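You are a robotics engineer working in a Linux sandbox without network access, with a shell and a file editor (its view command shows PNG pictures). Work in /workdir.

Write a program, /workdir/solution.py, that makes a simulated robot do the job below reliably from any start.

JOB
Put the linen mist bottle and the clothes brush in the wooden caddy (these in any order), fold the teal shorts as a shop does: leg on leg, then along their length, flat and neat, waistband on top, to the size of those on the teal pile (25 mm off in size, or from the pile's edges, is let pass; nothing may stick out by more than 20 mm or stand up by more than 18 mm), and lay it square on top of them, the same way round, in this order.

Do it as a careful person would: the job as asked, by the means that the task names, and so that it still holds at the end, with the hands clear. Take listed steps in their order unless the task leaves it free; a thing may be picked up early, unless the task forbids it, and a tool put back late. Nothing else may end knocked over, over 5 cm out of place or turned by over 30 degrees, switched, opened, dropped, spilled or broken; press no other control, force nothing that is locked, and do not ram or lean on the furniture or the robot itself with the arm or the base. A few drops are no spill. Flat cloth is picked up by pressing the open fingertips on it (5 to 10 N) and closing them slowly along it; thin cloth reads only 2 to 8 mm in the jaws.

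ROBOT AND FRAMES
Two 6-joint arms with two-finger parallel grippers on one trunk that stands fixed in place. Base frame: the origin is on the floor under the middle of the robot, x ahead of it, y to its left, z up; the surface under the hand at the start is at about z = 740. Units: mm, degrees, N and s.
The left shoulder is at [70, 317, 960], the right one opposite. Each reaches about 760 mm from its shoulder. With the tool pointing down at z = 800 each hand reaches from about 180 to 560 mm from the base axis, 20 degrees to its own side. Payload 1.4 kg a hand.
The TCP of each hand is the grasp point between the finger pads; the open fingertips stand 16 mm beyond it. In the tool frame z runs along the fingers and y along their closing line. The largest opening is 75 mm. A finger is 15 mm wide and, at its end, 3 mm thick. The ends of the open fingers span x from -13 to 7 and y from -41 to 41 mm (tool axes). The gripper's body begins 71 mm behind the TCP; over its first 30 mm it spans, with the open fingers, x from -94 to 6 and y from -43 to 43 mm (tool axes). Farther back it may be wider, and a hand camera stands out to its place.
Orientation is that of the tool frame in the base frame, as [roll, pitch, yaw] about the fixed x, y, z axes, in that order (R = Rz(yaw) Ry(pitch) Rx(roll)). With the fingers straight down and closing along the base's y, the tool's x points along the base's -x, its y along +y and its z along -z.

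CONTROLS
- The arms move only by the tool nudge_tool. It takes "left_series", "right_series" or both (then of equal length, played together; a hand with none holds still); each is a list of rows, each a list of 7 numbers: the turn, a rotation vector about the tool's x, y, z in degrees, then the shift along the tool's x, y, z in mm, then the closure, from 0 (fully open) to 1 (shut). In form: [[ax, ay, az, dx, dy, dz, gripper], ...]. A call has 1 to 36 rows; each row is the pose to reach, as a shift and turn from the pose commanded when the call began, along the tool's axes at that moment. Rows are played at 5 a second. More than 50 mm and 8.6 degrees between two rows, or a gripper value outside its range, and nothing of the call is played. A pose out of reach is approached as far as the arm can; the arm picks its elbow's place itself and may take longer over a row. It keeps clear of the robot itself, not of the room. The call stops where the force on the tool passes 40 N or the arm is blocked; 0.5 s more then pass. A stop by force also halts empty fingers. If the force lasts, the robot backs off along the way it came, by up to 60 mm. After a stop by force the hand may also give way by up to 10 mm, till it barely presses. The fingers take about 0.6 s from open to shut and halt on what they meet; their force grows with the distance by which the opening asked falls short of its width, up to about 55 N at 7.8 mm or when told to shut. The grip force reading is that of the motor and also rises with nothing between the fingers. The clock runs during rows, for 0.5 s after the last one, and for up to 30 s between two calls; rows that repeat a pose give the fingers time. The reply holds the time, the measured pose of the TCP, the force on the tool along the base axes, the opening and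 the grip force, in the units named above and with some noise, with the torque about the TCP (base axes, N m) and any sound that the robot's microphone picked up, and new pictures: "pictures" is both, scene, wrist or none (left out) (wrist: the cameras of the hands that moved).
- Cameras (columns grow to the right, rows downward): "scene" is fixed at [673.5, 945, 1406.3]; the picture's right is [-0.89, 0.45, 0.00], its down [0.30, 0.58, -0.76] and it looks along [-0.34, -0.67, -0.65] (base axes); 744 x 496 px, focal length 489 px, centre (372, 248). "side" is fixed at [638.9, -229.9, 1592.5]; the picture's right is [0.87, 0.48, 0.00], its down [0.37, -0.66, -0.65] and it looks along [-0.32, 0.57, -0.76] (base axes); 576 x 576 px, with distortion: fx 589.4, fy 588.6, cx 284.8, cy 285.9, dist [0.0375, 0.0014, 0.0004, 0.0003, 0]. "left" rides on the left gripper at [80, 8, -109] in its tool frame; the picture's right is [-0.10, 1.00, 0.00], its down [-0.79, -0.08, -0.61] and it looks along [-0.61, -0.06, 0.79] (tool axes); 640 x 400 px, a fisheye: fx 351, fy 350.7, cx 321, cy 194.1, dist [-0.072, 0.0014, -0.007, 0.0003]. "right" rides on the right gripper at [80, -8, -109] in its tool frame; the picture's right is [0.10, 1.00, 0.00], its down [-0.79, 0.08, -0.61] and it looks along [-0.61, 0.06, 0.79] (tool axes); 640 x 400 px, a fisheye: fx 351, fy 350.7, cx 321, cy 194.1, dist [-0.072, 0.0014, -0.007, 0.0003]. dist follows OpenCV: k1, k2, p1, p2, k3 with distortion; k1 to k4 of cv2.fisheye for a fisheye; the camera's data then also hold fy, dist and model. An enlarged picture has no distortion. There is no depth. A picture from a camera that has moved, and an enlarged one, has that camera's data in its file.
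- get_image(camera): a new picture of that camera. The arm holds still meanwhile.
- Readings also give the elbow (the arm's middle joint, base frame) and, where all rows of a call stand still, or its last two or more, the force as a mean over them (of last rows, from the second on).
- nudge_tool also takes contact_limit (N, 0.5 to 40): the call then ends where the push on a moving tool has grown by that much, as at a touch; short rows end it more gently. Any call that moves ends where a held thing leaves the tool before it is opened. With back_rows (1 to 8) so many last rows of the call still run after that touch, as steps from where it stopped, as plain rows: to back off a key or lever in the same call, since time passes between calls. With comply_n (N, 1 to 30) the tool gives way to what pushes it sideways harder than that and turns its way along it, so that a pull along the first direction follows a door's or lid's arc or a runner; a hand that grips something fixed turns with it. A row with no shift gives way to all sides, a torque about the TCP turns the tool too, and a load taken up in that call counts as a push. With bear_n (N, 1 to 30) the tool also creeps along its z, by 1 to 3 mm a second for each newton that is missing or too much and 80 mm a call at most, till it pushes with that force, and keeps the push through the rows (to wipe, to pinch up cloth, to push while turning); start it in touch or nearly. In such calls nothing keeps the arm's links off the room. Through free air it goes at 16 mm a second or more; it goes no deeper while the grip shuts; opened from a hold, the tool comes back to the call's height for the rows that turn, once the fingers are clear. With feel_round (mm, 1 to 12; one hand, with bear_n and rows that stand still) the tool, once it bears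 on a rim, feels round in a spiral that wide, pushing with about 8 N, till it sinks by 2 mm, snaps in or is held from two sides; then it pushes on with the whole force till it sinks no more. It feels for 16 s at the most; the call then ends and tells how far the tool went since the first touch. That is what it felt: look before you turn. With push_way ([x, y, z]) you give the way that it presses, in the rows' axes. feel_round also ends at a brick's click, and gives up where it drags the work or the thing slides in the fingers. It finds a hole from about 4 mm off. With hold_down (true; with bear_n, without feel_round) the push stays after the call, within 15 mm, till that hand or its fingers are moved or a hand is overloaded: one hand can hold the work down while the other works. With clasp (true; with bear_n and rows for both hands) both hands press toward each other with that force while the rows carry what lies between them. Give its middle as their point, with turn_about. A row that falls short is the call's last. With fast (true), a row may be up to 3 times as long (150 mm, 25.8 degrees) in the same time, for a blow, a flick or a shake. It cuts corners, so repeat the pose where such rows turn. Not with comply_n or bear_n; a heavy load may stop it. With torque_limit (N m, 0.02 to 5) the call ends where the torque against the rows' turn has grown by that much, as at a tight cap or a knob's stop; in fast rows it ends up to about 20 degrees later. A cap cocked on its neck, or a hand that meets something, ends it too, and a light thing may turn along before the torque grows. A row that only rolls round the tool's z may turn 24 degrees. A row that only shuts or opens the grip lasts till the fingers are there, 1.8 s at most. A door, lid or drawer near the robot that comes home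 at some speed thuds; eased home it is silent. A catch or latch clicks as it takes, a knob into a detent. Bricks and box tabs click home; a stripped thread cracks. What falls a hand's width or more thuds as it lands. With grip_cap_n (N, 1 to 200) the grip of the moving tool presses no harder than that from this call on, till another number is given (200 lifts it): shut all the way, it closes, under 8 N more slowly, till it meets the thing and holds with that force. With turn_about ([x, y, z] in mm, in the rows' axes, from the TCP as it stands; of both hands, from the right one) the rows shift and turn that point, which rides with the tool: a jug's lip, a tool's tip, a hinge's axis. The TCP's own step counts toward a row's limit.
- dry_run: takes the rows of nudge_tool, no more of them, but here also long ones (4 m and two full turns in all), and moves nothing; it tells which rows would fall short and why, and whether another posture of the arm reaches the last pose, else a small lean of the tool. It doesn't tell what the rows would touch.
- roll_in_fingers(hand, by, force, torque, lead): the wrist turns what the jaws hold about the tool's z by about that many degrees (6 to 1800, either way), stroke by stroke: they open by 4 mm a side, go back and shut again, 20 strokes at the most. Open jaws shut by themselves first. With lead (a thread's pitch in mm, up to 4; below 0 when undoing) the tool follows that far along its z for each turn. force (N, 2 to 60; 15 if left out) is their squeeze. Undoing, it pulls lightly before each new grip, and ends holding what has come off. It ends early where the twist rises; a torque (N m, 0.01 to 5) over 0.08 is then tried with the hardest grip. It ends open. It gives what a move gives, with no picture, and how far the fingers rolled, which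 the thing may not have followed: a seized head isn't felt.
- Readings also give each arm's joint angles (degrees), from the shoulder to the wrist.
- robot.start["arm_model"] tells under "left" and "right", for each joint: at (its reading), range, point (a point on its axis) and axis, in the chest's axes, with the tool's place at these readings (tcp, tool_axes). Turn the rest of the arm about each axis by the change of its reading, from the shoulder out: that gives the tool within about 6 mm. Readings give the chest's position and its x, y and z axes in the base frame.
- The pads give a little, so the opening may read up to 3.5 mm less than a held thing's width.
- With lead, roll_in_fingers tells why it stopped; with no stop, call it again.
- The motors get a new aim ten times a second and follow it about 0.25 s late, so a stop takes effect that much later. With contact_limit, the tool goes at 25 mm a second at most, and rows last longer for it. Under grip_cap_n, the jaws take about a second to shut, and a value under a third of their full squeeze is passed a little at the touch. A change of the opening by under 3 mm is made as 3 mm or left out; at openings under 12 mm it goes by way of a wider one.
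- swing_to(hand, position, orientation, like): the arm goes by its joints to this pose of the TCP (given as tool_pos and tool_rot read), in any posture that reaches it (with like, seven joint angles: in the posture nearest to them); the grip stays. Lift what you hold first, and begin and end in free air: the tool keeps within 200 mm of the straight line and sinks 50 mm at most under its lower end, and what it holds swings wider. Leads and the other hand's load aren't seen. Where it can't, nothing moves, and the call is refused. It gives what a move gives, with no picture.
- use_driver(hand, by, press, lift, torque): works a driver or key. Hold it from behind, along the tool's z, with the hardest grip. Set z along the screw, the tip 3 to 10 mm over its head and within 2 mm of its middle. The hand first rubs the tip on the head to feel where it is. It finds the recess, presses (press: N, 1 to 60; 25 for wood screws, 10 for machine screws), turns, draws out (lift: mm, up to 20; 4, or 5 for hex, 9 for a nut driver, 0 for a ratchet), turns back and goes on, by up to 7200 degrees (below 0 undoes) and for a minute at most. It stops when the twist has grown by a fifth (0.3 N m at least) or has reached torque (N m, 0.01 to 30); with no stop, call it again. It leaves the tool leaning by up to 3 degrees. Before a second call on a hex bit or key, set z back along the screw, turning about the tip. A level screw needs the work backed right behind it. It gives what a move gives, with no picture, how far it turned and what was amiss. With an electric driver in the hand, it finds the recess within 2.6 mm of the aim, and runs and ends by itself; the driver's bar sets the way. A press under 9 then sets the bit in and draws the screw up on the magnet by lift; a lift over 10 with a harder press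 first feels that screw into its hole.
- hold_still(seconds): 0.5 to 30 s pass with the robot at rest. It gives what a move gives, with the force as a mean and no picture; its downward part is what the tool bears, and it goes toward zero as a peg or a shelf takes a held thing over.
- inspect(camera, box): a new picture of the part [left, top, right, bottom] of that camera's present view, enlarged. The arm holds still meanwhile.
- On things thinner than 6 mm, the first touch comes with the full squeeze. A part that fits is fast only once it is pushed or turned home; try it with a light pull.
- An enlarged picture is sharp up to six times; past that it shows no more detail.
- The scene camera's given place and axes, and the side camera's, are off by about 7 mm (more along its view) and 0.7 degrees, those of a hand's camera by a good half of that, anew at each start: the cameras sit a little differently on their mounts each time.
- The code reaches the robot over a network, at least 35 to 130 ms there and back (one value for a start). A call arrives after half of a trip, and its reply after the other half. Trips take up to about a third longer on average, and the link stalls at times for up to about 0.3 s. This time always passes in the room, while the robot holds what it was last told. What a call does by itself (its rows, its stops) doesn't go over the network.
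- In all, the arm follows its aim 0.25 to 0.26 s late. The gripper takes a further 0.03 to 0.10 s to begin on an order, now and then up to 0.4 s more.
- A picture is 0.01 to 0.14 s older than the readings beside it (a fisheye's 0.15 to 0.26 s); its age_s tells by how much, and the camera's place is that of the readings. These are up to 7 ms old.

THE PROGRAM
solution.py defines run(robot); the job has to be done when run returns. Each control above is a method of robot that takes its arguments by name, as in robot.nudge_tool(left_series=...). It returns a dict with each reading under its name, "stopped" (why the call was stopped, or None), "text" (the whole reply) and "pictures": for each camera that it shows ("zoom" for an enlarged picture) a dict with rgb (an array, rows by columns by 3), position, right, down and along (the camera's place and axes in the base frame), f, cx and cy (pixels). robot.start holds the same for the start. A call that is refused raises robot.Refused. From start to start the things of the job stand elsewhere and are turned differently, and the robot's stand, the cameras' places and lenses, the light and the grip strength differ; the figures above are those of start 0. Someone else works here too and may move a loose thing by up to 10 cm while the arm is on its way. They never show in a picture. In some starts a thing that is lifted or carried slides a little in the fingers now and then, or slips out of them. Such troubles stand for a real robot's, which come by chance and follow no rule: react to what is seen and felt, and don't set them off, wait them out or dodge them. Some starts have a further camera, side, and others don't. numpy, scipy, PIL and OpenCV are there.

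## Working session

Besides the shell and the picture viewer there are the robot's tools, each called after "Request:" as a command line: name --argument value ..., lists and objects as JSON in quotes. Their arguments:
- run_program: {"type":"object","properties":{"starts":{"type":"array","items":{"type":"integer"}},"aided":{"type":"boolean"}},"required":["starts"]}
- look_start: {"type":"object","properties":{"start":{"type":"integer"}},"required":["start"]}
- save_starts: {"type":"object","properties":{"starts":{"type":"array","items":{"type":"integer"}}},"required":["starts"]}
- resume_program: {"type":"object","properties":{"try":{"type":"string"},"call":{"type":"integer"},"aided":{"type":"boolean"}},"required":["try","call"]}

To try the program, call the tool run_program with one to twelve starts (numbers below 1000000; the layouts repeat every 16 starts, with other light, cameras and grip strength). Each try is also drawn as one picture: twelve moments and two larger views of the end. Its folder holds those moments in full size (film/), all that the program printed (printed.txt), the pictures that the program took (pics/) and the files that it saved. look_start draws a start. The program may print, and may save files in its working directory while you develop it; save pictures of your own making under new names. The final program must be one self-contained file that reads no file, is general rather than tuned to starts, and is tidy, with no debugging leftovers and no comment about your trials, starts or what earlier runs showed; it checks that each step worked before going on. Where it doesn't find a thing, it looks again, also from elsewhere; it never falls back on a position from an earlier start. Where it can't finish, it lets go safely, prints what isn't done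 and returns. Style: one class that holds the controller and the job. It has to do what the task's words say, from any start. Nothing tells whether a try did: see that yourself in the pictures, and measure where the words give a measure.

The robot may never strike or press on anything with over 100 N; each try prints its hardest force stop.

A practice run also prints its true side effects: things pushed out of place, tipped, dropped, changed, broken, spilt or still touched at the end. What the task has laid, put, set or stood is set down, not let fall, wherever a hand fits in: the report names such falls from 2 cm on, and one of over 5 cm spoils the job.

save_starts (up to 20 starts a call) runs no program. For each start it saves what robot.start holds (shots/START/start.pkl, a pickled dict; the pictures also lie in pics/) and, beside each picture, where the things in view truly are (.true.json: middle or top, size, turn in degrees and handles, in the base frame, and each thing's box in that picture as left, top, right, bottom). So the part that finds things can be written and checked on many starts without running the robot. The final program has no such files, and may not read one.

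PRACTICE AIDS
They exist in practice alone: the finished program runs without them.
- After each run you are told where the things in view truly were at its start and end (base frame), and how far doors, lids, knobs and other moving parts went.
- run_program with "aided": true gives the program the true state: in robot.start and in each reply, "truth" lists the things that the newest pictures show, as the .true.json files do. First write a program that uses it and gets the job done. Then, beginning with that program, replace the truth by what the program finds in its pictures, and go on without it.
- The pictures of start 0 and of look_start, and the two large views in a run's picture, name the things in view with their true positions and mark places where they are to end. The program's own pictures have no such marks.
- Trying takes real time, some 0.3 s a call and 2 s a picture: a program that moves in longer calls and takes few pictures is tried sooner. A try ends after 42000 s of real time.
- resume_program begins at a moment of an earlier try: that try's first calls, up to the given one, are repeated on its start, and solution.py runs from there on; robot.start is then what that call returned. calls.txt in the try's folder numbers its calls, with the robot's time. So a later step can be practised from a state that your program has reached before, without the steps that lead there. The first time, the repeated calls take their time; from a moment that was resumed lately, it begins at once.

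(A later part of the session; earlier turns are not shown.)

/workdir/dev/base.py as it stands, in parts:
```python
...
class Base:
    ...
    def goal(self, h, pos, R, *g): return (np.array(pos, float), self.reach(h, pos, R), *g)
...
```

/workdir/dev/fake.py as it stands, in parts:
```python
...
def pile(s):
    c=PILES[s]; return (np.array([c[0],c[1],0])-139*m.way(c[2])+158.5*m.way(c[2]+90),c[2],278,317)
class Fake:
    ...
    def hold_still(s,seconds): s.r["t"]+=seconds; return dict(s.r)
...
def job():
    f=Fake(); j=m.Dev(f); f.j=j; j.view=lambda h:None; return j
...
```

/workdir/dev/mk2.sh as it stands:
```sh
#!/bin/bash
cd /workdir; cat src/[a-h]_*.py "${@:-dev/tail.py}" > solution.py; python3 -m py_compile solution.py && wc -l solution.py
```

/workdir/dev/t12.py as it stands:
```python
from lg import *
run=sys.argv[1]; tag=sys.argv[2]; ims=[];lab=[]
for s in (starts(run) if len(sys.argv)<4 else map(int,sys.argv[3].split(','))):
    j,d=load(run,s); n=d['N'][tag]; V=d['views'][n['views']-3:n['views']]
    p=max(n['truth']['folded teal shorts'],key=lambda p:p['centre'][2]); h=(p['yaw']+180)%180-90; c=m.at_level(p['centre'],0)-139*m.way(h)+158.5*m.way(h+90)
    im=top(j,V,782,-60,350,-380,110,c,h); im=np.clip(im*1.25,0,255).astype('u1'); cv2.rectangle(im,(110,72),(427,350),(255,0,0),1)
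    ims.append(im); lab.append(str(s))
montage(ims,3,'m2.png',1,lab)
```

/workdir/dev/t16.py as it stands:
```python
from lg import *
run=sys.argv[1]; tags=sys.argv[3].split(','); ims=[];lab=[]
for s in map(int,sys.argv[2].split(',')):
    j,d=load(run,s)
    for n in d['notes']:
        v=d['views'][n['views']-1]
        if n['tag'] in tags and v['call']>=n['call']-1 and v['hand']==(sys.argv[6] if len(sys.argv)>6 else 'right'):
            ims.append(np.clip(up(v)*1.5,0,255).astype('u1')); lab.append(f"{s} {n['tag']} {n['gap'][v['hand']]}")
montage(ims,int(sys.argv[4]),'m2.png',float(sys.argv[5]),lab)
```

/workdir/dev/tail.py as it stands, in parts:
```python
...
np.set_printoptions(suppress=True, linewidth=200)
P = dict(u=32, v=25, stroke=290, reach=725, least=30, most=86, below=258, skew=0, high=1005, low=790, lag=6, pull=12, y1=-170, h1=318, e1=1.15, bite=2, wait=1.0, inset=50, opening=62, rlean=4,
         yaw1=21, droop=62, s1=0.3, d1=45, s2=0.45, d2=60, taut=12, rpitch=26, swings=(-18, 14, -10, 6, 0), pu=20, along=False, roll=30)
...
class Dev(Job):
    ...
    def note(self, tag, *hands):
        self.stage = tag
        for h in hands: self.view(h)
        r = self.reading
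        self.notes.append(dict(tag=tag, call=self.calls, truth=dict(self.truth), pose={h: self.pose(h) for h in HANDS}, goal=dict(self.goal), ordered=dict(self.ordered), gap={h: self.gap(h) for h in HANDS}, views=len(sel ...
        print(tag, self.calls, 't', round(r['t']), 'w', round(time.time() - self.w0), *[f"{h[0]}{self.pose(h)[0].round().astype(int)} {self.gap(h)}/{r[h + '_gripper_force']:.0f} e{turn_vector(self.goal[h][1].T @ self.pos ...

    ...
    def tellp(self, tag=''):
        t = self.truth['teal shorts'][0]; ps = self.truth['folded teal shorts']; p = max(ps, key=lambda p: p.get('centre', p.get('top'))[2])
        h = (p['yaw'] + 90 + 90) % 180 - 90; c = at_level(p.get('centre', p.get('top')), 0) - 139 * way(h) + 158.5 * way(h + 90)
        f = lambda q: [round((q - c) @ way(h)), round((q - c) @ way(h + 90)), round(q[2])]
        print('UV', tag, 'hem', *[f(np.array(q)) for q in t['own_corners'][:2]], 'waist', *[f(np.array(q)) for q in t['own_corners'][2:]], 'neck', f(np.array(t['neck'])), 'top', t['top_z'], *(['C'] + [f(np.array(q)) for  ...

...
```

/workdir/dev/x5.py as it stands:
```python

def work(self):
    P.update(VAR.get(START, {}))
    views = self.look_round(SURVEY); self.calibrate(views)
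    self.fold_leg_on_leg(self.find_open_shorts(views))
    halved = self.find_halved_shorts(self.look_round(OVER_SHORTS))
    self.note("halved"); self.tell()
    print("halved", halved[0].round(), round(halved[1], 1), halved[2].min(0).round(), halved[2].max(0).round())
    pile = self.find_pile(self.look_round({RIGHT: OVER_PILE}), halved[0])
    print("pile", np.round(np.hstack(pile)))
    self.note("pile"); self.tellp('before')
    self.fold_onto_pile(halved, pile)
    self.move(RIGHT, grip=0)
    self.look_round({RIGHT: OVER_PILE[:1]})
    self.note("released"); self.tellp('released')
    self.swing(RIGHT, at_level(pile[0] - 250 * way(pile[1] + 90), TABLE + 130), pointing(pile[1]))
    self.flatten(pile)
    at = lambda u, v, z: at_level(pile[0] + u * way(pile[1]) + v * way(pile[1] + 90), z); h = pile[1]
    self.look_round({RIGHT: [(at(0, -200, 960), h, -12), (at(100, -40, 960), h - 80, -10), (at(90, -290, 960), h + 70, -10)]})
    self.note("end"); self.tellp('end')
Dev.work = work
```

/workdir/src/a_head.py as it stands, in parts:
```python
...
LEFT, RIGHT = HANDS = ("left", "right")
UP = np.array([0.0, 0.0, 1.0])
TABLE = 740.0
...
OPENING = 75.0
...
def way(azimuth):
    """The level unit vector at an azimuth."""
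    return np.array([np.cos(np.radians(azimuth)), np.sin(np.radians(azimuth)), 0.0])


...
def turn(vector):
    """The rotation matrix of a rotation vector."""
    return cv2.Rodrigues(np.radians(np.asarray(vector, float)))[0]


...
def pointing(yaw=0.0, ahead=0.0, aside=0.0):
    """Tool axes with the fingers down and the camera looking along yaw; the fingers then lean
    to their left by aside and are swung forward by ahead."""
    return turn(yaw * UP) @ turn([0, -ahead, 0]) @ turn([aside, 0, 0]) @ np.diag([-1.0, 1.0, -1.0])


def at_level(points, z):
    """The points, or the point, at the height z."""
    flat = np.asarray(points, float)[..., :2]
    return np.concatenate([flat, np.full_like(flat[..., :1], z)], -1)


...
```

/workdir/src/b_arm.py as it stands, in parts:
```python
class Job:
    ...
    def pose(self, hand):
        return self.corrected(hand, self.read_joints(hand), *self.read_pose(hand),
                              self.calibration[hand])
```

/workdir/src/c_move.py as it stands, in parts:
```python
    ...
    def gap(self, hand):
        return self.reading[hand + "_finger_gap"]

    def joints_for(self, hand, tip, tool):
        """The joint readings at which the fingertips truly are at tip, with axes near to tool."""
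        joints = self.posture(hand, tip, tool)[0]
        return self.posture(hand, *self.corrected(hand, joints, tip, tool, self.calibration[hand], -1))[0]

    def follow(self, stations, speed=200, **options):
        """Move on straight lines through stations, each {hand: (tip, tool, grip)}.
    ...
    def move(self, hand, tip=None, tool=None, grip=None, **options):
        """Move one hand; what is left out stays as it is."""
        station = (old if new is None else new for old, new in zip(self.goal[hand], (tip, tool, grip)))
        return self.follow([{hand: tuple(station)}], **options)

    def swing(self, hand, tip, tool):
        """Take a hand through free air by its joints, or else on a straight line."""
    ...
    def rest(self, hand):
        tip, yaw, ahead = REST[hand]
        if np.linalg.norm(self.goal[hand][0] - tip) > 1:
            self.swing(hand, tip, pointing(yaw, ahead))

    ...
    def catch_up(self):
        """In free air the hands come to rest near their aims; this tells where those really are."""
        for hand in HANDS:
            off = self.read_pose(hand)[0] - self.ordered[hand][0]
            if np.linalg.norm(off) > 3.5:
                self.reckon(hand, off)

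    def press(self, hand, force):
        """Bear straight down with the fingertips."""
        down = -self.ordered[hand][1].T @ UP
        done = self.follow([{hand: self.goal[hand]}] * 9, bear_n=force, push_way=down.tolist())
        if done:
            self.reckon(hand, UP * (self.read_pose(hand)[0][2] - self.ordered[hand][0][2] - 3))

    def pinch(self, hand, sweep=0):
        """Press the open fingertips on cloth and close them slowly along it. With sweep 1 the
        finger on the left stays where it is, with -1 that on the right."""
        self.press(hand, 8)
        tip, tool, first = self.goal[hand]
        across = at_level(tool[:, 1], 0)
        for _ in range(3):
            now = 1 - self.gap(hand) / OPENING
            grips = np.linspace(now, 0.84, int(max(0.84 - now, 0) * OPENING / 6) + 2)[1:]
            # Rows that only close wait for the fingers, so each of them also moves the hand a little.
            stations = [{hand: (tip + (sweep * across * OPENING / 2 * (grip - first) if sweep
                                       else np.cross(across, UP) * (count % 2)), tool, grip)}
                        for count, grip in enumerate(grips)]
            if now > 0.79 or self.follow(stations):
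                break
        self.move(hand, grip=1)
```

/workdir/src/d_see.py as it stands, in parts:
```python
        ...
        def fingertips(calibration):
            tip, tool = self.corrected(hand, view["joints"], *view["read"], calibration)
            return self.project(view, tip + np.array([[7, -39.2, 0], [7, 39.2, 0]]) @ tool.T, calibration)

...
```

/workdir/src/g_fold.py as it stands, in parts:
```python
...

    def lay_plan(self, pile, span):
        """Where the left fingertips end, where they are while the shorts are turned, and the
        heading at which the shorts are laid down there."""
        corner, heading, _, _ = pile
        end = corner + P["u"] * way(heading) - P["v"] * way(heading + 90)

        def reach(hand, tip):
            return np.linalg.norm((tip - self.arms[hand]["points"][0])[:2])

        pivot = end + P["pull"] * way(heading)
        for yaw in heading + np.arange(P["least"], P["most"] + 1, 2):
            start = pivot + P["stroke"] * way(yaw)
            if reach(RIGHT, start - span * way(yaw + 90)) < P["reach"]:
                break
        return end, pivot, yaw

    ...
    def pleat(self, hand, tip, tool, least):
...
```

```bash
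cd /workdir; cp src/g_fold.py dev/g_fold_051.py; python3 - <<'E'
s=open('src/g_fold.py').read()
a=s.index('    def lay_plan')
new='''    def pleat(self, hand, spot, heading, swing, least):
        """Pinch the cloth up into a pleat that runs across the heading, till the jaws hold
        at least this thickness."""
        yaw = heading - 90
        while self.joints_for(hand, at_level(spot, TABLE), pointing(yaw, swing))[5] > self.arms[hand]["range"][5, 1] - 8:
            yaw += 2
        self.swing(hand, at_level(spot, TABLE + 80), pointing(yaw, swing))
        for more in (0, 2, 4):
            self.move(hand, at_level(spot, TABLE + 28), grip=1 - P["opening"] / OPENING)
            self.pinch(hand, P["force"] + more)
            self.note("pleat", hand)
            if self.gap(hand) + 0.035 * self.reading[hand + "_gripper_force"] > least:
                break
            self.move(hand, grip=0.1)
        return self.pose(hand)[0]

    def fold_onto_pile(self, halved, pile):
        """Take the shorts by both ends of the cross fold, let the halves hang together, lay them
        down aslant over the pile's corner with the waistband on top, and turn them square."""
        corner, heading, cloth = halved
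        ahead, left = way(heading), way(heading + 90)
        below = P["below"]
        width = np.percentile(cloth[np.abs(cloth[:, 0] - below) < 6, 1], 99)
        tip = self.pleat(LEFT, corner - below * ahead - 22 * left, heading, 40, 4)
        other = self.pleat(RIGHT, corner - (below + P["skew"]) * ahead - (width - P["inset"]) * left, heading, -25, 7.3)
        span = np.linalg.norm((tip - other)[:2]) + P["taut"]

        def held(tip, yaw, z, share=1):
            tip = at_level(tip, z)
            roll = turn(-P["roll"] * share * way(yaw + 90))
            return {LEFT: (tip, pointing(yaw - 90, 40 + P["lswing"] * share), 1),
                    RIGHT: (tip - span * way(yaw + 90), roll @ pointing(yaw - 78 - 12 * share, -25), 1)}

        self.follow([held(tip, heading, TABLE + 80, 0)], speed=150)
        self.catch_up()
        self.note("lifted", RIGHT)
        end = pile[0] + P["u"] * way(pile[1]) - P["v"] * way(pile[1] + 90)
        stop, high, low = end + P["pull"] * way(pile[1]), P["high"], P["low"]
        for yaw in pile[1] + np.arange(P["least"], P["most"] + 1, 4):
            start = stop + P["stroke"] * way(yaw)
            if np.linalg.norm((start - span * way(yaw + 90) - self.arms[RIGHT]["points"][0])[:2]) < P["reach"]:
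                break
        print("plan", end.round(), round(pile[1], 1), round(yaw), stop.round(), "span", round(span), "width", round(width))
        self.follow([held(tip + 70 * ahead - 60 * left, heading, TABLE + 240, 0.5), held(start, yaw, high)])
        self.reading = self.robot.hold_still(seconds=P["wait"])
        self.note("hang2", RIGHT); self.tellp("hang2")
        self.follow([held(start + share * (stop - start), yaw, np.interp(share, [0, P["s2"], 1], [high, high - P["d2"], low]))
                     for share in np.linspace(0, 1, 15)[1:]], speed=230)
        self.note("laid2", RIGHT); self.tellp("laid2")
        last = pile[1] - P["lag"]
        self.follow([held(stop, now, low - 2) for now in np.linspace(yaw, last, int((yaw - last) / 3.2) + 2)[1:]])
        self.note("swung", RIGHT); self.tellp("swung")
        self.follow([held(end, pile[1] + P["final"], low - 2)], speed=100)
        self.note("turned", RIGHT); self.tellp("turned")
        ahead, left = way(pile[1]), way(pile[1] + 90)
        self.follow([{hand: (*self.goal[hand][:2], 0.7) for hand in HANDS}])
        ways = {LEFT: (35 * UP - 15 * ahead + 30 * left, 110 * UP - 15 * ahead + 100 * left),
                RIGHT: (40 * UP - 28 * ahead, 110 * UP - 40 * ahead)}
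        self.follow([{hand: (self.goal[hand][0] + ways[hand][step], self.goal[hand][1], 0.7) for hand in HANDS}
                     for step in (0, 1)], speed=120)
        self.move(LEFT, grip=0)
        self.rest(LEFT)

    def flatten(self, pile):
        """Press the cross fold flat with the shut fingertips."""
        corner, heading, _, _ = pile
        self.move(RIGHT, grip=1)
        for across in (265, 225, 185, 145, 105, 65, 25):
            spot = corner + P["pu"] * way(heading) - across * way(heading + 90)
            self.follow([{RIGHT: (at_level(spot, TABLE + z), pointing(heading), 1)} for z in (95, 55)])
            self.press(RIGHT, 12)
            self.move(RIGHT, at_level(spot, TABLE + 95))
        self.move(RIGHT, at_level(spot, TABLE + 160), grip=0)
'''
open('src/g_fold.py','w').write(s[:a]+new)
s=open('src/c_move.py').read()
a=s.index('    def pinch')
s=s[:a]+'''    def pinch(self, hand, force=8):
        """Press the open fingertips on cloth and close them slowly along it."""
        self.press(hand, force)
        tip, tool, _ = self.goal[hand]
        along = np.cross(tool[:, 1], UP)
        for _ in range(3):
            now = 1 - self.gap(hand) / OPENING
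            grips = np.linspace(now, 0.84, int(max(0.84 - now, 0) * OPENING / 6) + 2)[1:]
            # Rows that only close wait for the fingers, so each of them also moves the hand a little.
            if now > 0.79 or self.follow([{hand: (tip + count % 2 * along, tool, grip)} for count, grip in enumerate(grips)]):
                break
        self.move(hand, grip=1)
'''
open('src/c_move.py','w').write(s)
t=open('dev/tail.py').read()
import re
a=t.index('P = dict('); b=t.index('START =')
t=t[:a]+'''P = dict(u=28, v=22, stroke=270, reach=700, least=30, most=100, below=258, skew=5, high=995, low=790, lag=6, final=-1, pull=12, bite=2, wait=1.0, inset=60, opening=74, force=8,
         s2=0.45, d2=55, taut=6, pu=15, roll=20, lswing=8)
'''+t[b:]
open('dev/tail.py','w').write(t)
E
cat > dev/var.py <<'E'

F = dict(force=14)
VAR = {0: {}, 1: F, 2: {}, 3: F, 4: {}, 7: F, 12: {}, 14: F}
E
dev/mk2.sh dev/tail.py dev/var.py dev/x5.py; cd dev; cat > t15.py <<'E'
from fake import *
A=np.array
j=job(); j.tellp=lambda *a:None; j.gap=lambda h:max(8,j.reading[h+'_finger_gap'])
cloth=A([[a,b] for a in range(0,480,2) for b in range(0,282,2)])
for s in (2,3,14):
    j.fold_onto_pile((A([722,308,0.]),2,cloth),pile(s))
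E
python3 t15.py | cut -c1-150
```

```text
1012 solution.py
pleat 5 t 8 w 0 l[465 277 768] 8/0 e[0 0 0] r[270  41 933] 74.9/0 e[0 0 0]
pleat 10 t 16 w 0 l[465 277 768] 8/0 e[0 0 0] r[467  81 768] 8/0 e[0 0 0]
lifted 11 t 17 w 0 l[465 277 823] 8/0 e[0 0 0] r[472  75 823] 8/0 e[0 0 0]
plan [ 280. -288.    0.] 6 36 [ 292. -287.    0.] span 202 width 278
hang2 13 t 21 w 1 l[ 511 -128  998] 8/0 e[0 0 0] r[ 629 -291  998] 8/0 e[-25 -18   4]
laid2 14 t 25 w 1 l[ 292 -286  793] 8/0 e[0 0 0] r[ 411 -450  793] 8/0 e[0 0 0]
swung 15 t 28 w 1 l[ 292 -286  791] 8/0 e[0 0 0] r[ 292 -489  791] 8/0 e[0 0 0]
turned 16 t 28 w 1 l[ 280 -288  791] 8/0 e[0 0 0] r[ 298 -489  791] 8/0 e[0 0 0]
pleat 25 t 41 w 1 l[465 277 768] 8/0 e[0 0 0] r[ 258 -493  901] 22.500000000000004/0 e[0 0 0]
pleat 30 t 50 w 1 l[465 277 768] 8/0 e[0 0 0] r[467  81 768] 8/0 e[0 0 0]
lifted 31 t 50 w 1 l[465 277 823] 8/0 e[0 0 0] r[472  75 823] 8/0 e[0 0 0]
plan [ 454. -306.    0.] 7 77 [ 466. -305.    0.] span 202 width 278
hang2 33 t 55 w 1 l[527 -41 998] 8/0 e[0 0 0] r[724 -87 998] 8/0 e[-42 -55   6]
laid2 34 t 58 w 2 l[ 466 -304  793] 8/0 e[ 16 -13  -3] r[ 663 -350  793] 8/0 e[ -4 -51   0]
swung 35 t 64 w 2 l[ 466 -304  791] 8/0 e[-10 -12   2] r[ 470 -507  791] 8/0 e[0 0 0]
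turned 36 t 64 w 2 l[ 454 -306  791] 8/0 e[ -7 -10   1] r[ 475 -507  791] 8/0 e[0 0 0]
pleat 45 t 78 w 3 l[465 277 768] 8/0 e[0 0 0] r[ 436 -512  901] 22.500000000000004/0 e[-1 -1  0]
pleat 50 t 86 w 3 l[465 277 768] 8/0 e[0 0 0] r[467  81 768] 8/0 e[0 0 0]
lifted 51 t 87 w 3 l[465 277 823] 8/0 e[0 0 0] r[472  75 823] 8/0 e[0 0 0]
plan [ 501. -234.    0.] -18 80 [ 512. -238.    0.] span 202 width 278
hang2 53 t 92 w 3 l[559  28 998] 8/0 e[0 0 0] r[765 -11 997] 8/0 e[-52 -73  -7]
laid2 54 t 96 w 3 l[ 512 -237  793] 8/0 e[10 -9 -2] r[ 711 -273  793] 8/0 e[-10 -59   1]
swung 55 t 103 w 4 l[ 512 -237  791] 8/0 e[-22  -8   4] r[ 430 -422  791] 8/0 e[0 0 0]
turned 56 t 103 w 4 l[ 500 -234  791] 8/0 e[-18  -9   3] r[ 435 -425  791] 8/0 e[0 0 0]
```

```bash
cd /workdir; sed -i 's/most=100/most=114/' dev/tail.py; dev/mk2.sh dev/tail.py dev/var.py dev/x5.py
```

```text
1012 solution.py
```

Request:
run_program --starts '[0,1,2,3,4,7,12,14]' --aided true

```text
start 0: the program ran to its end; ended at 220 s after 161 calls; force stops 0; side effects: none; picture: runs/052_start0/film.png
truly, at the start (base frame, mm): linen mist bottle middle [353.0, 447.0, 799.0], turned -89.0 degrees; wooden caddy top [592.0, 499.0, 746.0], turned -76.0 degrees; clothes brush middle [378.0, 565.0, 754.0], turned -31.0 degrees; teal shorts middle [458.0, 100.0, 743.0], its own corners (two of the hem, then the upper outer ends) [[220.0, 417.0, 746.0], [220.0, -217.0, 746.0], [700.0, -98.0, 747.0], [699.0, 295.0, 751.0]], the middle of its top edge [700.0, 100.0, 742.0], 100% lying open
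truly, at the end (base frame, mm): linen mist bottle middle [353.0, 447.0, 799.0], turned -89.0 degrees; wooden caddy top [592.0, 499.0, 746.0], turned -76.0 degrees; clothes brush middle [378.0, 565.0, 754.0], turned -31.0 degrees; teal shorts middle [544.0, -370.0, 782.0], its own corners (two of the hem, then the upper outer ends) [[623.0, -507.0, 788.0], [597.0, -525.0, 773.0], [685.0, -455.0, 789.0], [684.0, -431.0, 774.0]], the middle of its top edge [699.0, -258.0, 783.0], 29% lying open; folded teal shorts middle [555.0, -411.0, 764.0], turned -100.0 degrees; folded teal shorts middle [550.0, -414.0, 748.0], turned -102.0 degrees; wooden caddy middle [592.0, 499.0, 757.0], turned -76.0 degrees

start 1: the program ran to its end; ended at 214 s after 161 calls; force stops 0; side effects: none; picture: runs/052_start1/film.png
truly, at the start (base frame, mm): linen mist bottle middle [310.0, 467.0, 799.0], turned -114.0 degrees; wooden caddy top [531.0, 526.0, 746.0], turned -54.0 degrees; clothes brush middle [329.0, 539.0, 754.0], turned -16.0 degrees; teal shorts middle [458.0, 100.0, 743.0], its own corners (two of the hem, then the upper outer ends) [[220.0, 417.0, 746.0], [220.0, -217.0, 746.0], [700.0, -98.0, 747.0], [699.0, 295.0, 751.0]], the middle of its top edge [700.0, 100.0, 742.0], 100% lying open; wooden caddy middle [531.0, 526.0, 757.0], turned -54.0 degrees
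truly, at the end (base frame, mm): linen mist bottle middle [310.0, 467.0, 799.0], turned -114.0 degrees; wooden caddy top [531.0, 526.0, 746.0], turned -54.0 degrees; clothes brush middle [329.0, 539.0, 754.0], turned -16.0 degrees; teal shorts middle [447.0, -387.0, 781.0], its own corners (two of the hem, then the upper outer ends) [[580.0, -502.0, 778.0], [507.0, -493.0, 773.0], [596.0, -437.0, 796.0], [593.0, -423.0, 777.0]], the middle of its top edge [567.0, -244.0, 787.0], 30% lying open; folded teal shorts middle [463.0, -418.0, 764.0], turned -80.0 degrees; folded teal shorts middle [460.0, -425.0, 748.0], turned -83.0 degrees; wooden caddy middle [531.0, 526.0, 757.0], turned -54.0 degrees

start 2: the program ran to its end; ended at 203 s after 161 calls; force stops 0; side effects: none; picture: runs/052_start2/film.png
truly, at the start (base frame, mm): linen mist bottle middle [288.0, 453.0, 799.0], turned -79.0 degrees; wooden caddy top [581.0, 505.0, 746.0], turned -92.0 degrees; clothes brush middle [392.0, 534.0, 754.0], turned 22.0 degrees; teal shorts middle [458.0, 100.0, 743.0], its own corners (two of the hem, then the upper outer ends) [[220.0, 417.0, 746.0], [220.0, -217.0, 746.0], [700.0, -98.0, 747.0], [699.0, 295.0, 751.0]], the middle of its top edge [700.0, 100.0, 742.0], 100% lying open; wooden caddy middle [581.0, 505.0, 757.0], turned -92.0 degrees
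truly, at the end (base frame, mm): linen mist bottle middle [288.0, 453.0, 799.0], turned -79.0 degrees; wooden caddy top [581.0, 505.0, 746.0], turned -92.0 degrees; clothes brush middle [392.0, 534.0, 754.0], turned 22.0 degrees; teal shorts middle [376.0, -380.0, 781.0], its own corners (two of the hem, then the upper outer ends) [[499.0, -514.0, 775.0], [444.0, -505.0, 773.0], [522.0, -436.0, 787.0], [519.0, -410.0, 776.0]], the middle of its top edge [495.0, -242.0, 792.0], 30% lying open; folded teal shorts middle [404.0, -412.0, 764.0], turned -84.0 degrees; folded teal shorts middle [399.0, -423.0, 748.0], turned -87.0 degrees; wooden caddy middle [581.0, 505.0, 757.0], turned -92.0 degrees

start 3: the program ran to its end; ended at 201 s after 161 calls; force stops 0; side effects: none; picture: runs/052_start3/film.png
truly, at the start (base frame, mm): linen mist bottle middle [280.0, 467.0, 799.0], turned -96.0 degrees; wooden caddy top [535.0, 512.0, 746.0], turned -124.0 degrees; clothes brush middle [284.0, 559.0, 754.0], turned 7.0 degrees; teal shorts middle [458.0, 100.0, 743.0], its own corners (two of the hem, then the upper outer ends) [[220.0, 417.0, 746.0], [220.0, -217.0, 746.0], [700.0, -98.0, 747.0], [699.0, 295.0, 751.0]], the middle of its top edge [700.0, 100.0, 742.0], 100% lying open; wooden caddy middle [535.0, 512.0, 757.0], turned -124.0 degrees
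truly, at the end (base frame, mm): linen mist bottle middle [280.0, 467.0, 799.0], turned -96.0 degrees; wooden caddy top [535.0, 512.0, 746.0], turned -124.0 degrees; clothes brush middle [284.0, 559.0, 754.0], turned 7.0 degrees; teal shorts middle [558.0, -389.0, 781.0], its own corners (two of the hem, then the upper outer ends) [[670.0, -517.0, 780.0], [649.0, -520.0, 773.0], [708.0, -453.0, 794.0], [703.0, -438.0, 778.0]], the middle of its top edge [692.0, -259.0, 791.0], 29% lying open; folded teal shorts middle [581.0, -428.0, 764.0], turned -83.0 degrees; folded teal shorts middle [577.0, -437.0, 748.0], turned -86.0 degrees; wooden caddy middle [535.0, 512.0, 757.0], turned -124.0 degrees

start 4: the program ran to its end; ended at 210 s after 161 calls; force stops 0; side effects: none; picture: runs/052_start4/film.png
truly, at the start (base frame, mm): linen mist bottle middle [400.0, 465.0, 799.0], turned -82.0 degrees; wooden caddy top [556.0, 512.0, 746.0], turned -114.0 degrees; clothes brush middle [377.0, 578.0, 754.0], turned 20.0 degrees; teal shorts middle [458.0, 100.0, 743.0], its own corners (two of the hem, then the upper outer ends) [[220.0, 417.0, 746.0], [220.0, -217.0, 746.0], [700.0, -98.0, 747.0], [699.0, 295.0, 751.0]], the middle of its top edge [700.0, 100.0, 742.0], 100% lying open; wooden caddy middle [556.0, 512.0, 757.0], turned -114.0 degrees
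truly, at the end (base frame, mm): linen mist bottle middle [400.0, 465.0, 799.0], turned -82.0 degrees; wooden caddy top [556.0, 512.0, 746.0], turned -114.0 degrees; clothes brush middle [377.0, 578.0, 754.0], turned 20.0 degrees; teal shorts middle [538.0, -356.0, 781.0], its own corners (two of the hem, then the upper outer ends) [[668.0, -477.0, 770.0], [559.0, -470.0, 773.0], [695.0, -390.0, 791.0], [692.0, -365.0, 779.0]], the middle of its top edge [647.0, -202.0, 794.0], 31% lying open; folded teal shorts middle [560.0, -383.0, 764.0], turned -76.0 degrees; folded teal shorts middle [556.0, -387.0, 748.0], turned -78.0 degrees; wooden caddy middle [556.0, 512.0, 757.0], turned -114.0 degrees

start 7: the program ran to its end; ended at 197 s after 161 calls; force stops 0; side effects: none; picture: runs/052_start7/film.png
truly, at the start (base frame, mm): linen mist bottle middle [301.0, 455.0, 799.0], turned -109.0 degrees; wooden caddy top [526.0, 516.0, 746.0], turned -63.0 degrees; clothes brush middle [266.0, 544.0, 754.0], turned -46.0 degrees; teal shorts middle [458.0, 100.0, 743.0], its own corners (two of the hem, then the upper outer ends) [[220.0, 417.0, 746.0], [220.0, -217.0, 746.0], [700.0, -98.0, 747.0], [699.0, 295.0, 751.0]], the middle of its top edge [700.0, 100.0, 742.0], 100% lying open; wooden caddy middle [526.0, 516.0, 757.0], turned -63.0 degrees
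truly, at the end (base frame, mm): linen mist bottle middle [301.0, 455.0, 799.0], turned -109.0 degrees; wooden caddy top [526.0, 516.0, 746.0], turned -63.0 degrees; clothes brush middle [266.0, 544.0, 754.0], turned -46.0 degrees; teal shorts middle [406.0, -361.0, 781.0], its own corners (two of the hem, then the upper outer ends) [[465.0, -511.0, 788.0], [443.0, -518.0, 773.0], [541.0, -469.0, 789.0], [545.0, -443.0, 774.0]], the middle of its top edge [583.0, -281.0, 792.0], 31% lying open; folded teal shorts middle [429.0, -401.0, 764.0], turned -99.0 degrees; folded teal shorts middle [423.0, -404.0, 748.0], turned -102.0 degrees; wooden caddy middle [526.0, 516.0, 757.0], turned -63.0 degrees

start 12: the program ran to its end; ended at 211 s after 161 calls; force stops 0; side effects: none; picture: runs/052_start12/film.png
truly, at the start (base frame, mm): linen mist bottle middle [367.0, 458.0, 799.0], turned -115.0 degrees; wooden caddy top [535.0, 533.0, 746.0], turned -56.0 degrees; clothes brush middle [363.0, 571.0, 754.0], turned -24.0 degrees; teal shorts middle [458.0, 100.0, 743.0], its own corners (two of the hem, then the upper outer ends) [[220.0, 417.0, 746.0], [220.0, -217.0, 746.0], [700.0, -98.0, 747.0], [699.0, 295.0, 751.0]], the middle of its top edge [700.0, 100.0, 742.0], 100% lying open; wooden caddy middle [535.0, 533.0, 757.0], turned -56.0 degrees
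truly, at the end (base frame, mm): linen mist bottle middle [367.0, 458.0, 799.0], turned -115.0 degrees; wooden caddy top [535.0, 533.0, 746.0], turned -56.0 degrees; clothes brush middle [363.0, 571.0, 754.0], turned -24.0 degrees; teal shorts middle [501.0, -354.0, 781.0], its own corners (two of the hem, then the upper outer ends) [[608.0, -486.0, 787.0], [585.0, -501.0, 773.0], [661.0, -409.0, 789.0], [656.0, -390.0, 774.0]], the middle of its top edge [638.0, -215.0, 789.0], 31% lying open; folded teal shorts middle [528.0, -382.0, 764.0], turned -83.0 degrees; folded teal shorts middle [523.0, -391.0, 748.0], turned -86.0 degrees; wooden caddy middle [535.0, 533.0, 757.0], turned -56.0 degrees

start 14: the program ran to its end; ended at 214 s after 161 calls; force stops 0; side effects: none; picture: runs/052_start14/film.png
truly, at the start (base frame, mm): linen mist bottle middle [365.0, 466.0, 799.0], turned -116.0 degrees; wooden caddy top [563.0, 515.0, 746.0], turned -88.0 degrees; clothes brush middle [352.0, 582.0, 754.0], turned 23.0 degrees; teal shorts middle [458.0, 100.0, 743.0], its own corners (two of the hem, then the upper outer ends) [[220.0, 417.0, 746.0], [220.0, -217.0, 746.0], [700.0, -98.0, 747.0], [699.0, 295.0, 751.0]], the middle of its top edge [700.0, 100.0, 742.0], 100% lying open; wooden caddy middle [563.0, 515.0, 757.0], turned -88.0 degrees
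truly, at the end (base frame, mm): linen mist bottle middle [365.0, 466.0, 799.0], turned -116.0 degrees; wooden caddy top [563.0, 515.0, 746.0], turned -88.0 degrees; clothes brush middle [352.0, 582.0, 754.0], turned 23.0 degrees; teal shorts middle [540.0, -314.0, 778.0], its own corners (two of the hem, then the upper outer ends) [[668.0, -413.0, 785.0], [639.0, -442.0, 774.0], [680.0, -388.0, 779.0], [684.0, -351.0, 774.0]], the middle of its top edge [668.0, -195.0, 753.0], 28% lying open; folded teal shorts middle [564.0, -398.0, 764.0], turned -108.0 degrees; folded teal shorts middle [564.0, -397.0, 748.0], turned -110.0 degrees; wooden caddy middle [563.0, 515.0, 757.0], turned -88.0 degrees
```

```bash
cd /workdir; for s in 0 1 2 3 4 7 12 14; do echo "== $s"; grep -E "^pleat|plan|UV (hang|rel|end|laid|turn)|SHORT" runs/052_start$s/log.txt | tail -n +2| cut -c1-150 | sed 's/ pile .*//; s/ C .*//'; done; cd dev; python3 t12.py 052 end; cp m2.png m1.png; python3 t16.py 052 0,1,2,3,4,7,12,14 pleat,hang2,laid2 6 0.45
```

```text
== 0
pleat 104 t 137 w 1520 l[467 265 749] 9.6/52 e[0 0 0] r[468  87 749] 8.3/26 e[ 0  3 -1]
plan [ 466. -262.    0.] -8.8 81 [ 478. -264.    0.] span 184 width 276
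UV hang2 hem [270, 161, 831] [242, 127, 851] waist [230, 245, 774] [204, 225, 767] neck [37, 272, 752] top 1032.0
UV laid2 hem [306, 68, 750] [319, 8, 741] waist [249, 187, 753] [225, 179, 742] neck [54, 211, 750] top 857.0
UV turned hem [223, -241, 789] [200, -263, 773] waist [277, -179, 785] [271, -154, 774] neck [252, 17, 783] top 818.0
UV released hem [223, -241, 788] [200, -264, 773] waist [277, -179, 787] [271, -155, 774] neck [254, 17, 782] top 809.0
UV end hem [223, -241, 788] [200, -263, 773] waist [275, -179, 789] [270, -156, 774] neck [254, 17, 783] top 807.0
== 1
pleat 104 t 133 w 1398 l[465 261 747] 7.7/41 e[-1 -4  0] r[470  97 744] 6.6/31 e[-1  5 -1]
plan [ 333. -311.    0.] 11.2 41 [ 344. -308.    0.] span 171 width 274
UV hang2 hem [335, -120, 789] [299, -113, 818] waist [380, -37, 778] [340, -41, 769] neck [301, 139, 765] top 1024.0
UV laid2 hem [300, -145, 741] [251, -170, 773] waist [333, -65, 760] [311, -62, 744] neck [244, 101, 748] top 828.0
UV turned hem [239, -261, 778] [168, -240, 773] waist [270, -201, 793] [267, -185, 775] neck [273, -5, 787] top 820.0
UV released hem [239, -261, 778] [169, -240, 773] waist [269, -200, 794] [267, -185, 776] neck [273, -4, 784] top 809.0
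UV end hem [240, -262, 778] [169, -240, 773] waist [267, -200, 796] [266, -186, 777] neck [272, -5, 787] top 801.0
== 2
pleat 104 t 128 w 1304 l[471 258 753] 8.6/35 e[-1 -4  1] r[470  82 749] 6.8/30 e[0 0 0]
plan [ 279. -293.    0.] 5.9 36 [ 291. -292.    0.] span 184 width 279
UV hang2 hem [375, -96, 786] [328, -111, 816] waist [382, -3, 785] [343, 2, 776] neck [305, 168, 799] top 1042.0
UV laid2 hem [325, -137, 742] [274, -158, 769] waist [322, -53, 765] [304, -35, 757] neck [212, 103, 758] top 837.0
UV turned hem [224, -268, 774] [170, -255, 773] waist [256, -192, 785] [254, -167, 776] neck [243, 4, 793] top 832.0
UV released hem [222, -270, 774] [168, -255, 773] waist [254, -194, 786] [254, -169, 776] neck [246, 1, 792] top 820.0
UV end hem [223, -270, 775] [169, -255, 773] waist [254, -195, 787] [254, -169, 776] neck [247, 1, 792] top 800.0
== 3
pleat 104 t 123 w 1296 l[471 265 749] 9.0/40 e[0 0 0] r[464  96 743] 7.4/36 e[ 0  5 -1]
plan [ 455. -310.    0.] 7.8 66 [ 467. -308.    0.] span 174 width 278
UV hang2 hem [360, 30, 820] [340, 8, 838] waist [336, 101, 777] [309, 98, 770] neck [199, 241, 756] top 1025.0
UV laid2 hem [314, -47, 741] [293, -95, 750] waist [326, 45, 754] [306, 34, 746] neck [174, 169, 747] top 851.0
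UV turned hem [216, -258, 780] [195, -258, 773] waist [266, -204, 786] [260, -185, 774] neck [270, -8, 790] top 828.0
UV released hem [216, -258, 780] [195, -258, 773] waist [263, -199, 794] [259, -183, 778] neck [271, -4, 789] top 808.0
UV end hem [216, -258, 780] [195, -258, 773] waist [262, -199, 794] [259, -183, 778] neck [270, -4, 791] top 803.0
== 4
pleat 104 t 134 w 1414 l[465 265 750] 8.4/57 e[0 0 0] r[467  91 752] 7.2/34 e[0 0 0]
plan [ 418. -282.    0.] 15.1 45 [ 429. -279.    0.] span 181 width 278
UV hang2 hem [341, -115, 805] [298, -94, 828] waist [394, -36, 771] [354, -24, 756] neck [313, 142, 761] top 1024.0
UV laid2 hem [288, -161, 741] [222, -185, 773] waist [333, -61, 750] [315, -40, 744] neck [235, 104, 757] top 845.0
UV turned hem [221, -276, 770] [117, -243, 773] waist [275, -200, 785] [277, -172, 777] neck [270, -5, 795] top 827.0
UV released hem [221, -276, 769] [117, -243, 773] waist [273, -198, 790] [276, -172, 778] neck [272, -3, 792] top 808.0
UV end hem [221, -276, 770] [117, -243, 773] waist [268, -198, 791] [271, -173, 779] neck [267, -4, 794] top 799.0
== 7
pleat 104 t 122 w 1238 l[477 270 748] 4.9/58 e[-2 -5  1] r[466  99 752] 6.8/38 e[0 0 0]
plan [ 342. -249.    0.] -9.9 20 [ 354. -251.    0.] span 180 width 282
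UV hang2 hem [358, -98, 829] [337, -120, 845] waist [399, -3, 794] [355, -11, 780] neck [336, 149, 794] top 1049.0
UV laid2 hem [278, -156, 771] [251, -192, 773] waist [332, -55, 758] [306, -38, 741] neck [235, 109, 751] top 846.0
UV turned hem [192, -262, 788] [171, -272, 773] waist [261, -208, 788] [260, -182, 773] neck [272, -15, 792] top 837.0
UV released hem [192, -262, 788] [171, -272, 773] waist [261, -208, 788] [260, -182, 773] neck [272, -16, 792] top 820.0
UV end hem [192, -262, 788] [171, -272, 773] waist [260, -208, 789] [260, -182, 774] neck [272, -16, 792] top 801.0
== 12
pleat 104 t 131 w 1326 l[467 265 749] 7.6/34 e[-1 -3  0] r[464  89 751] 6.9/37 e[0 0 0]
plan [ 402. -264.    0.] 7.8 38 [ 414. -262.    0.] span 184 width 278
UV hang2 hem [332, -97, 820] [314, -112, 839] waist [381, -11, 777] [344, -13, 770] neck [292, 156, 778] top 1042.0
UV laid2 hem [303, -152, 750] [263, -199, 773] waist [330, -55, 756] [309, -43, 742] neck [231, 107, 749] top 837.0
UV turned hem [206, -271, 787] [181, -284, 773] waist [267, -200, 789] [265, -182, 774] neck [269, -5, 788] top 827.0
UV released hem [206, -271, 787] [181, -284, 773] waist [268, -201, 789] [265, -182, 774] neck [269, -5, 788] top 815.0
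UV end hem [206, -271, 787] [181, -284, 773] waist [268, -202, 789] [265, -182, 774] neck [269, -6, 789] top 803.0
== 14
pleat 104 t 134 w 1372 l[470 268 746] 8.4/50 e[-2 -5  1] r[459 100 751] 7.5/22 e[0 0 0]
plan [ 498. -238.    0.] -16.5 94 [ 509. -242.    0.] span 177 width 280
UV hang2 hem [157, 275, 810] [155, 234, 832] waist [117, 318, 799] [93, 288, 785] neck [-72, 285, 781] top 1041.0
  SHORT 112 hang2 left  row 10 (row 10: the arm would meet the other arm; short by 22.0 mm and 2.0 degrees)
UV laid2 hem [216, 114, 741] [256, 94, 741] waist [165, 202, 745] [133, 194, 741] neck [-30, 175, 751] top 940.0
  SHORT 115 laid2 left  row 1 (row 1: the arm would meet the other arm; short by 14.0 mm and 1.0 degrees)
UV turned hem [243, -141, 786] [224, -177, 774] waist [247, -112, 777] [239, -77, 773] neck [173, 65, 755] top 829.0
UV released hem [242, -140, 786] [224, -177, 774] waist [246, -113, 778] [239, -77, 773] neck [175, 67, 753] top 810.0
UV end hem [243, -141, 785] [224, -177, 774] waist [246, -113, 779] [239, -77, 774] neck [175, 67, 753] top 805.0
```

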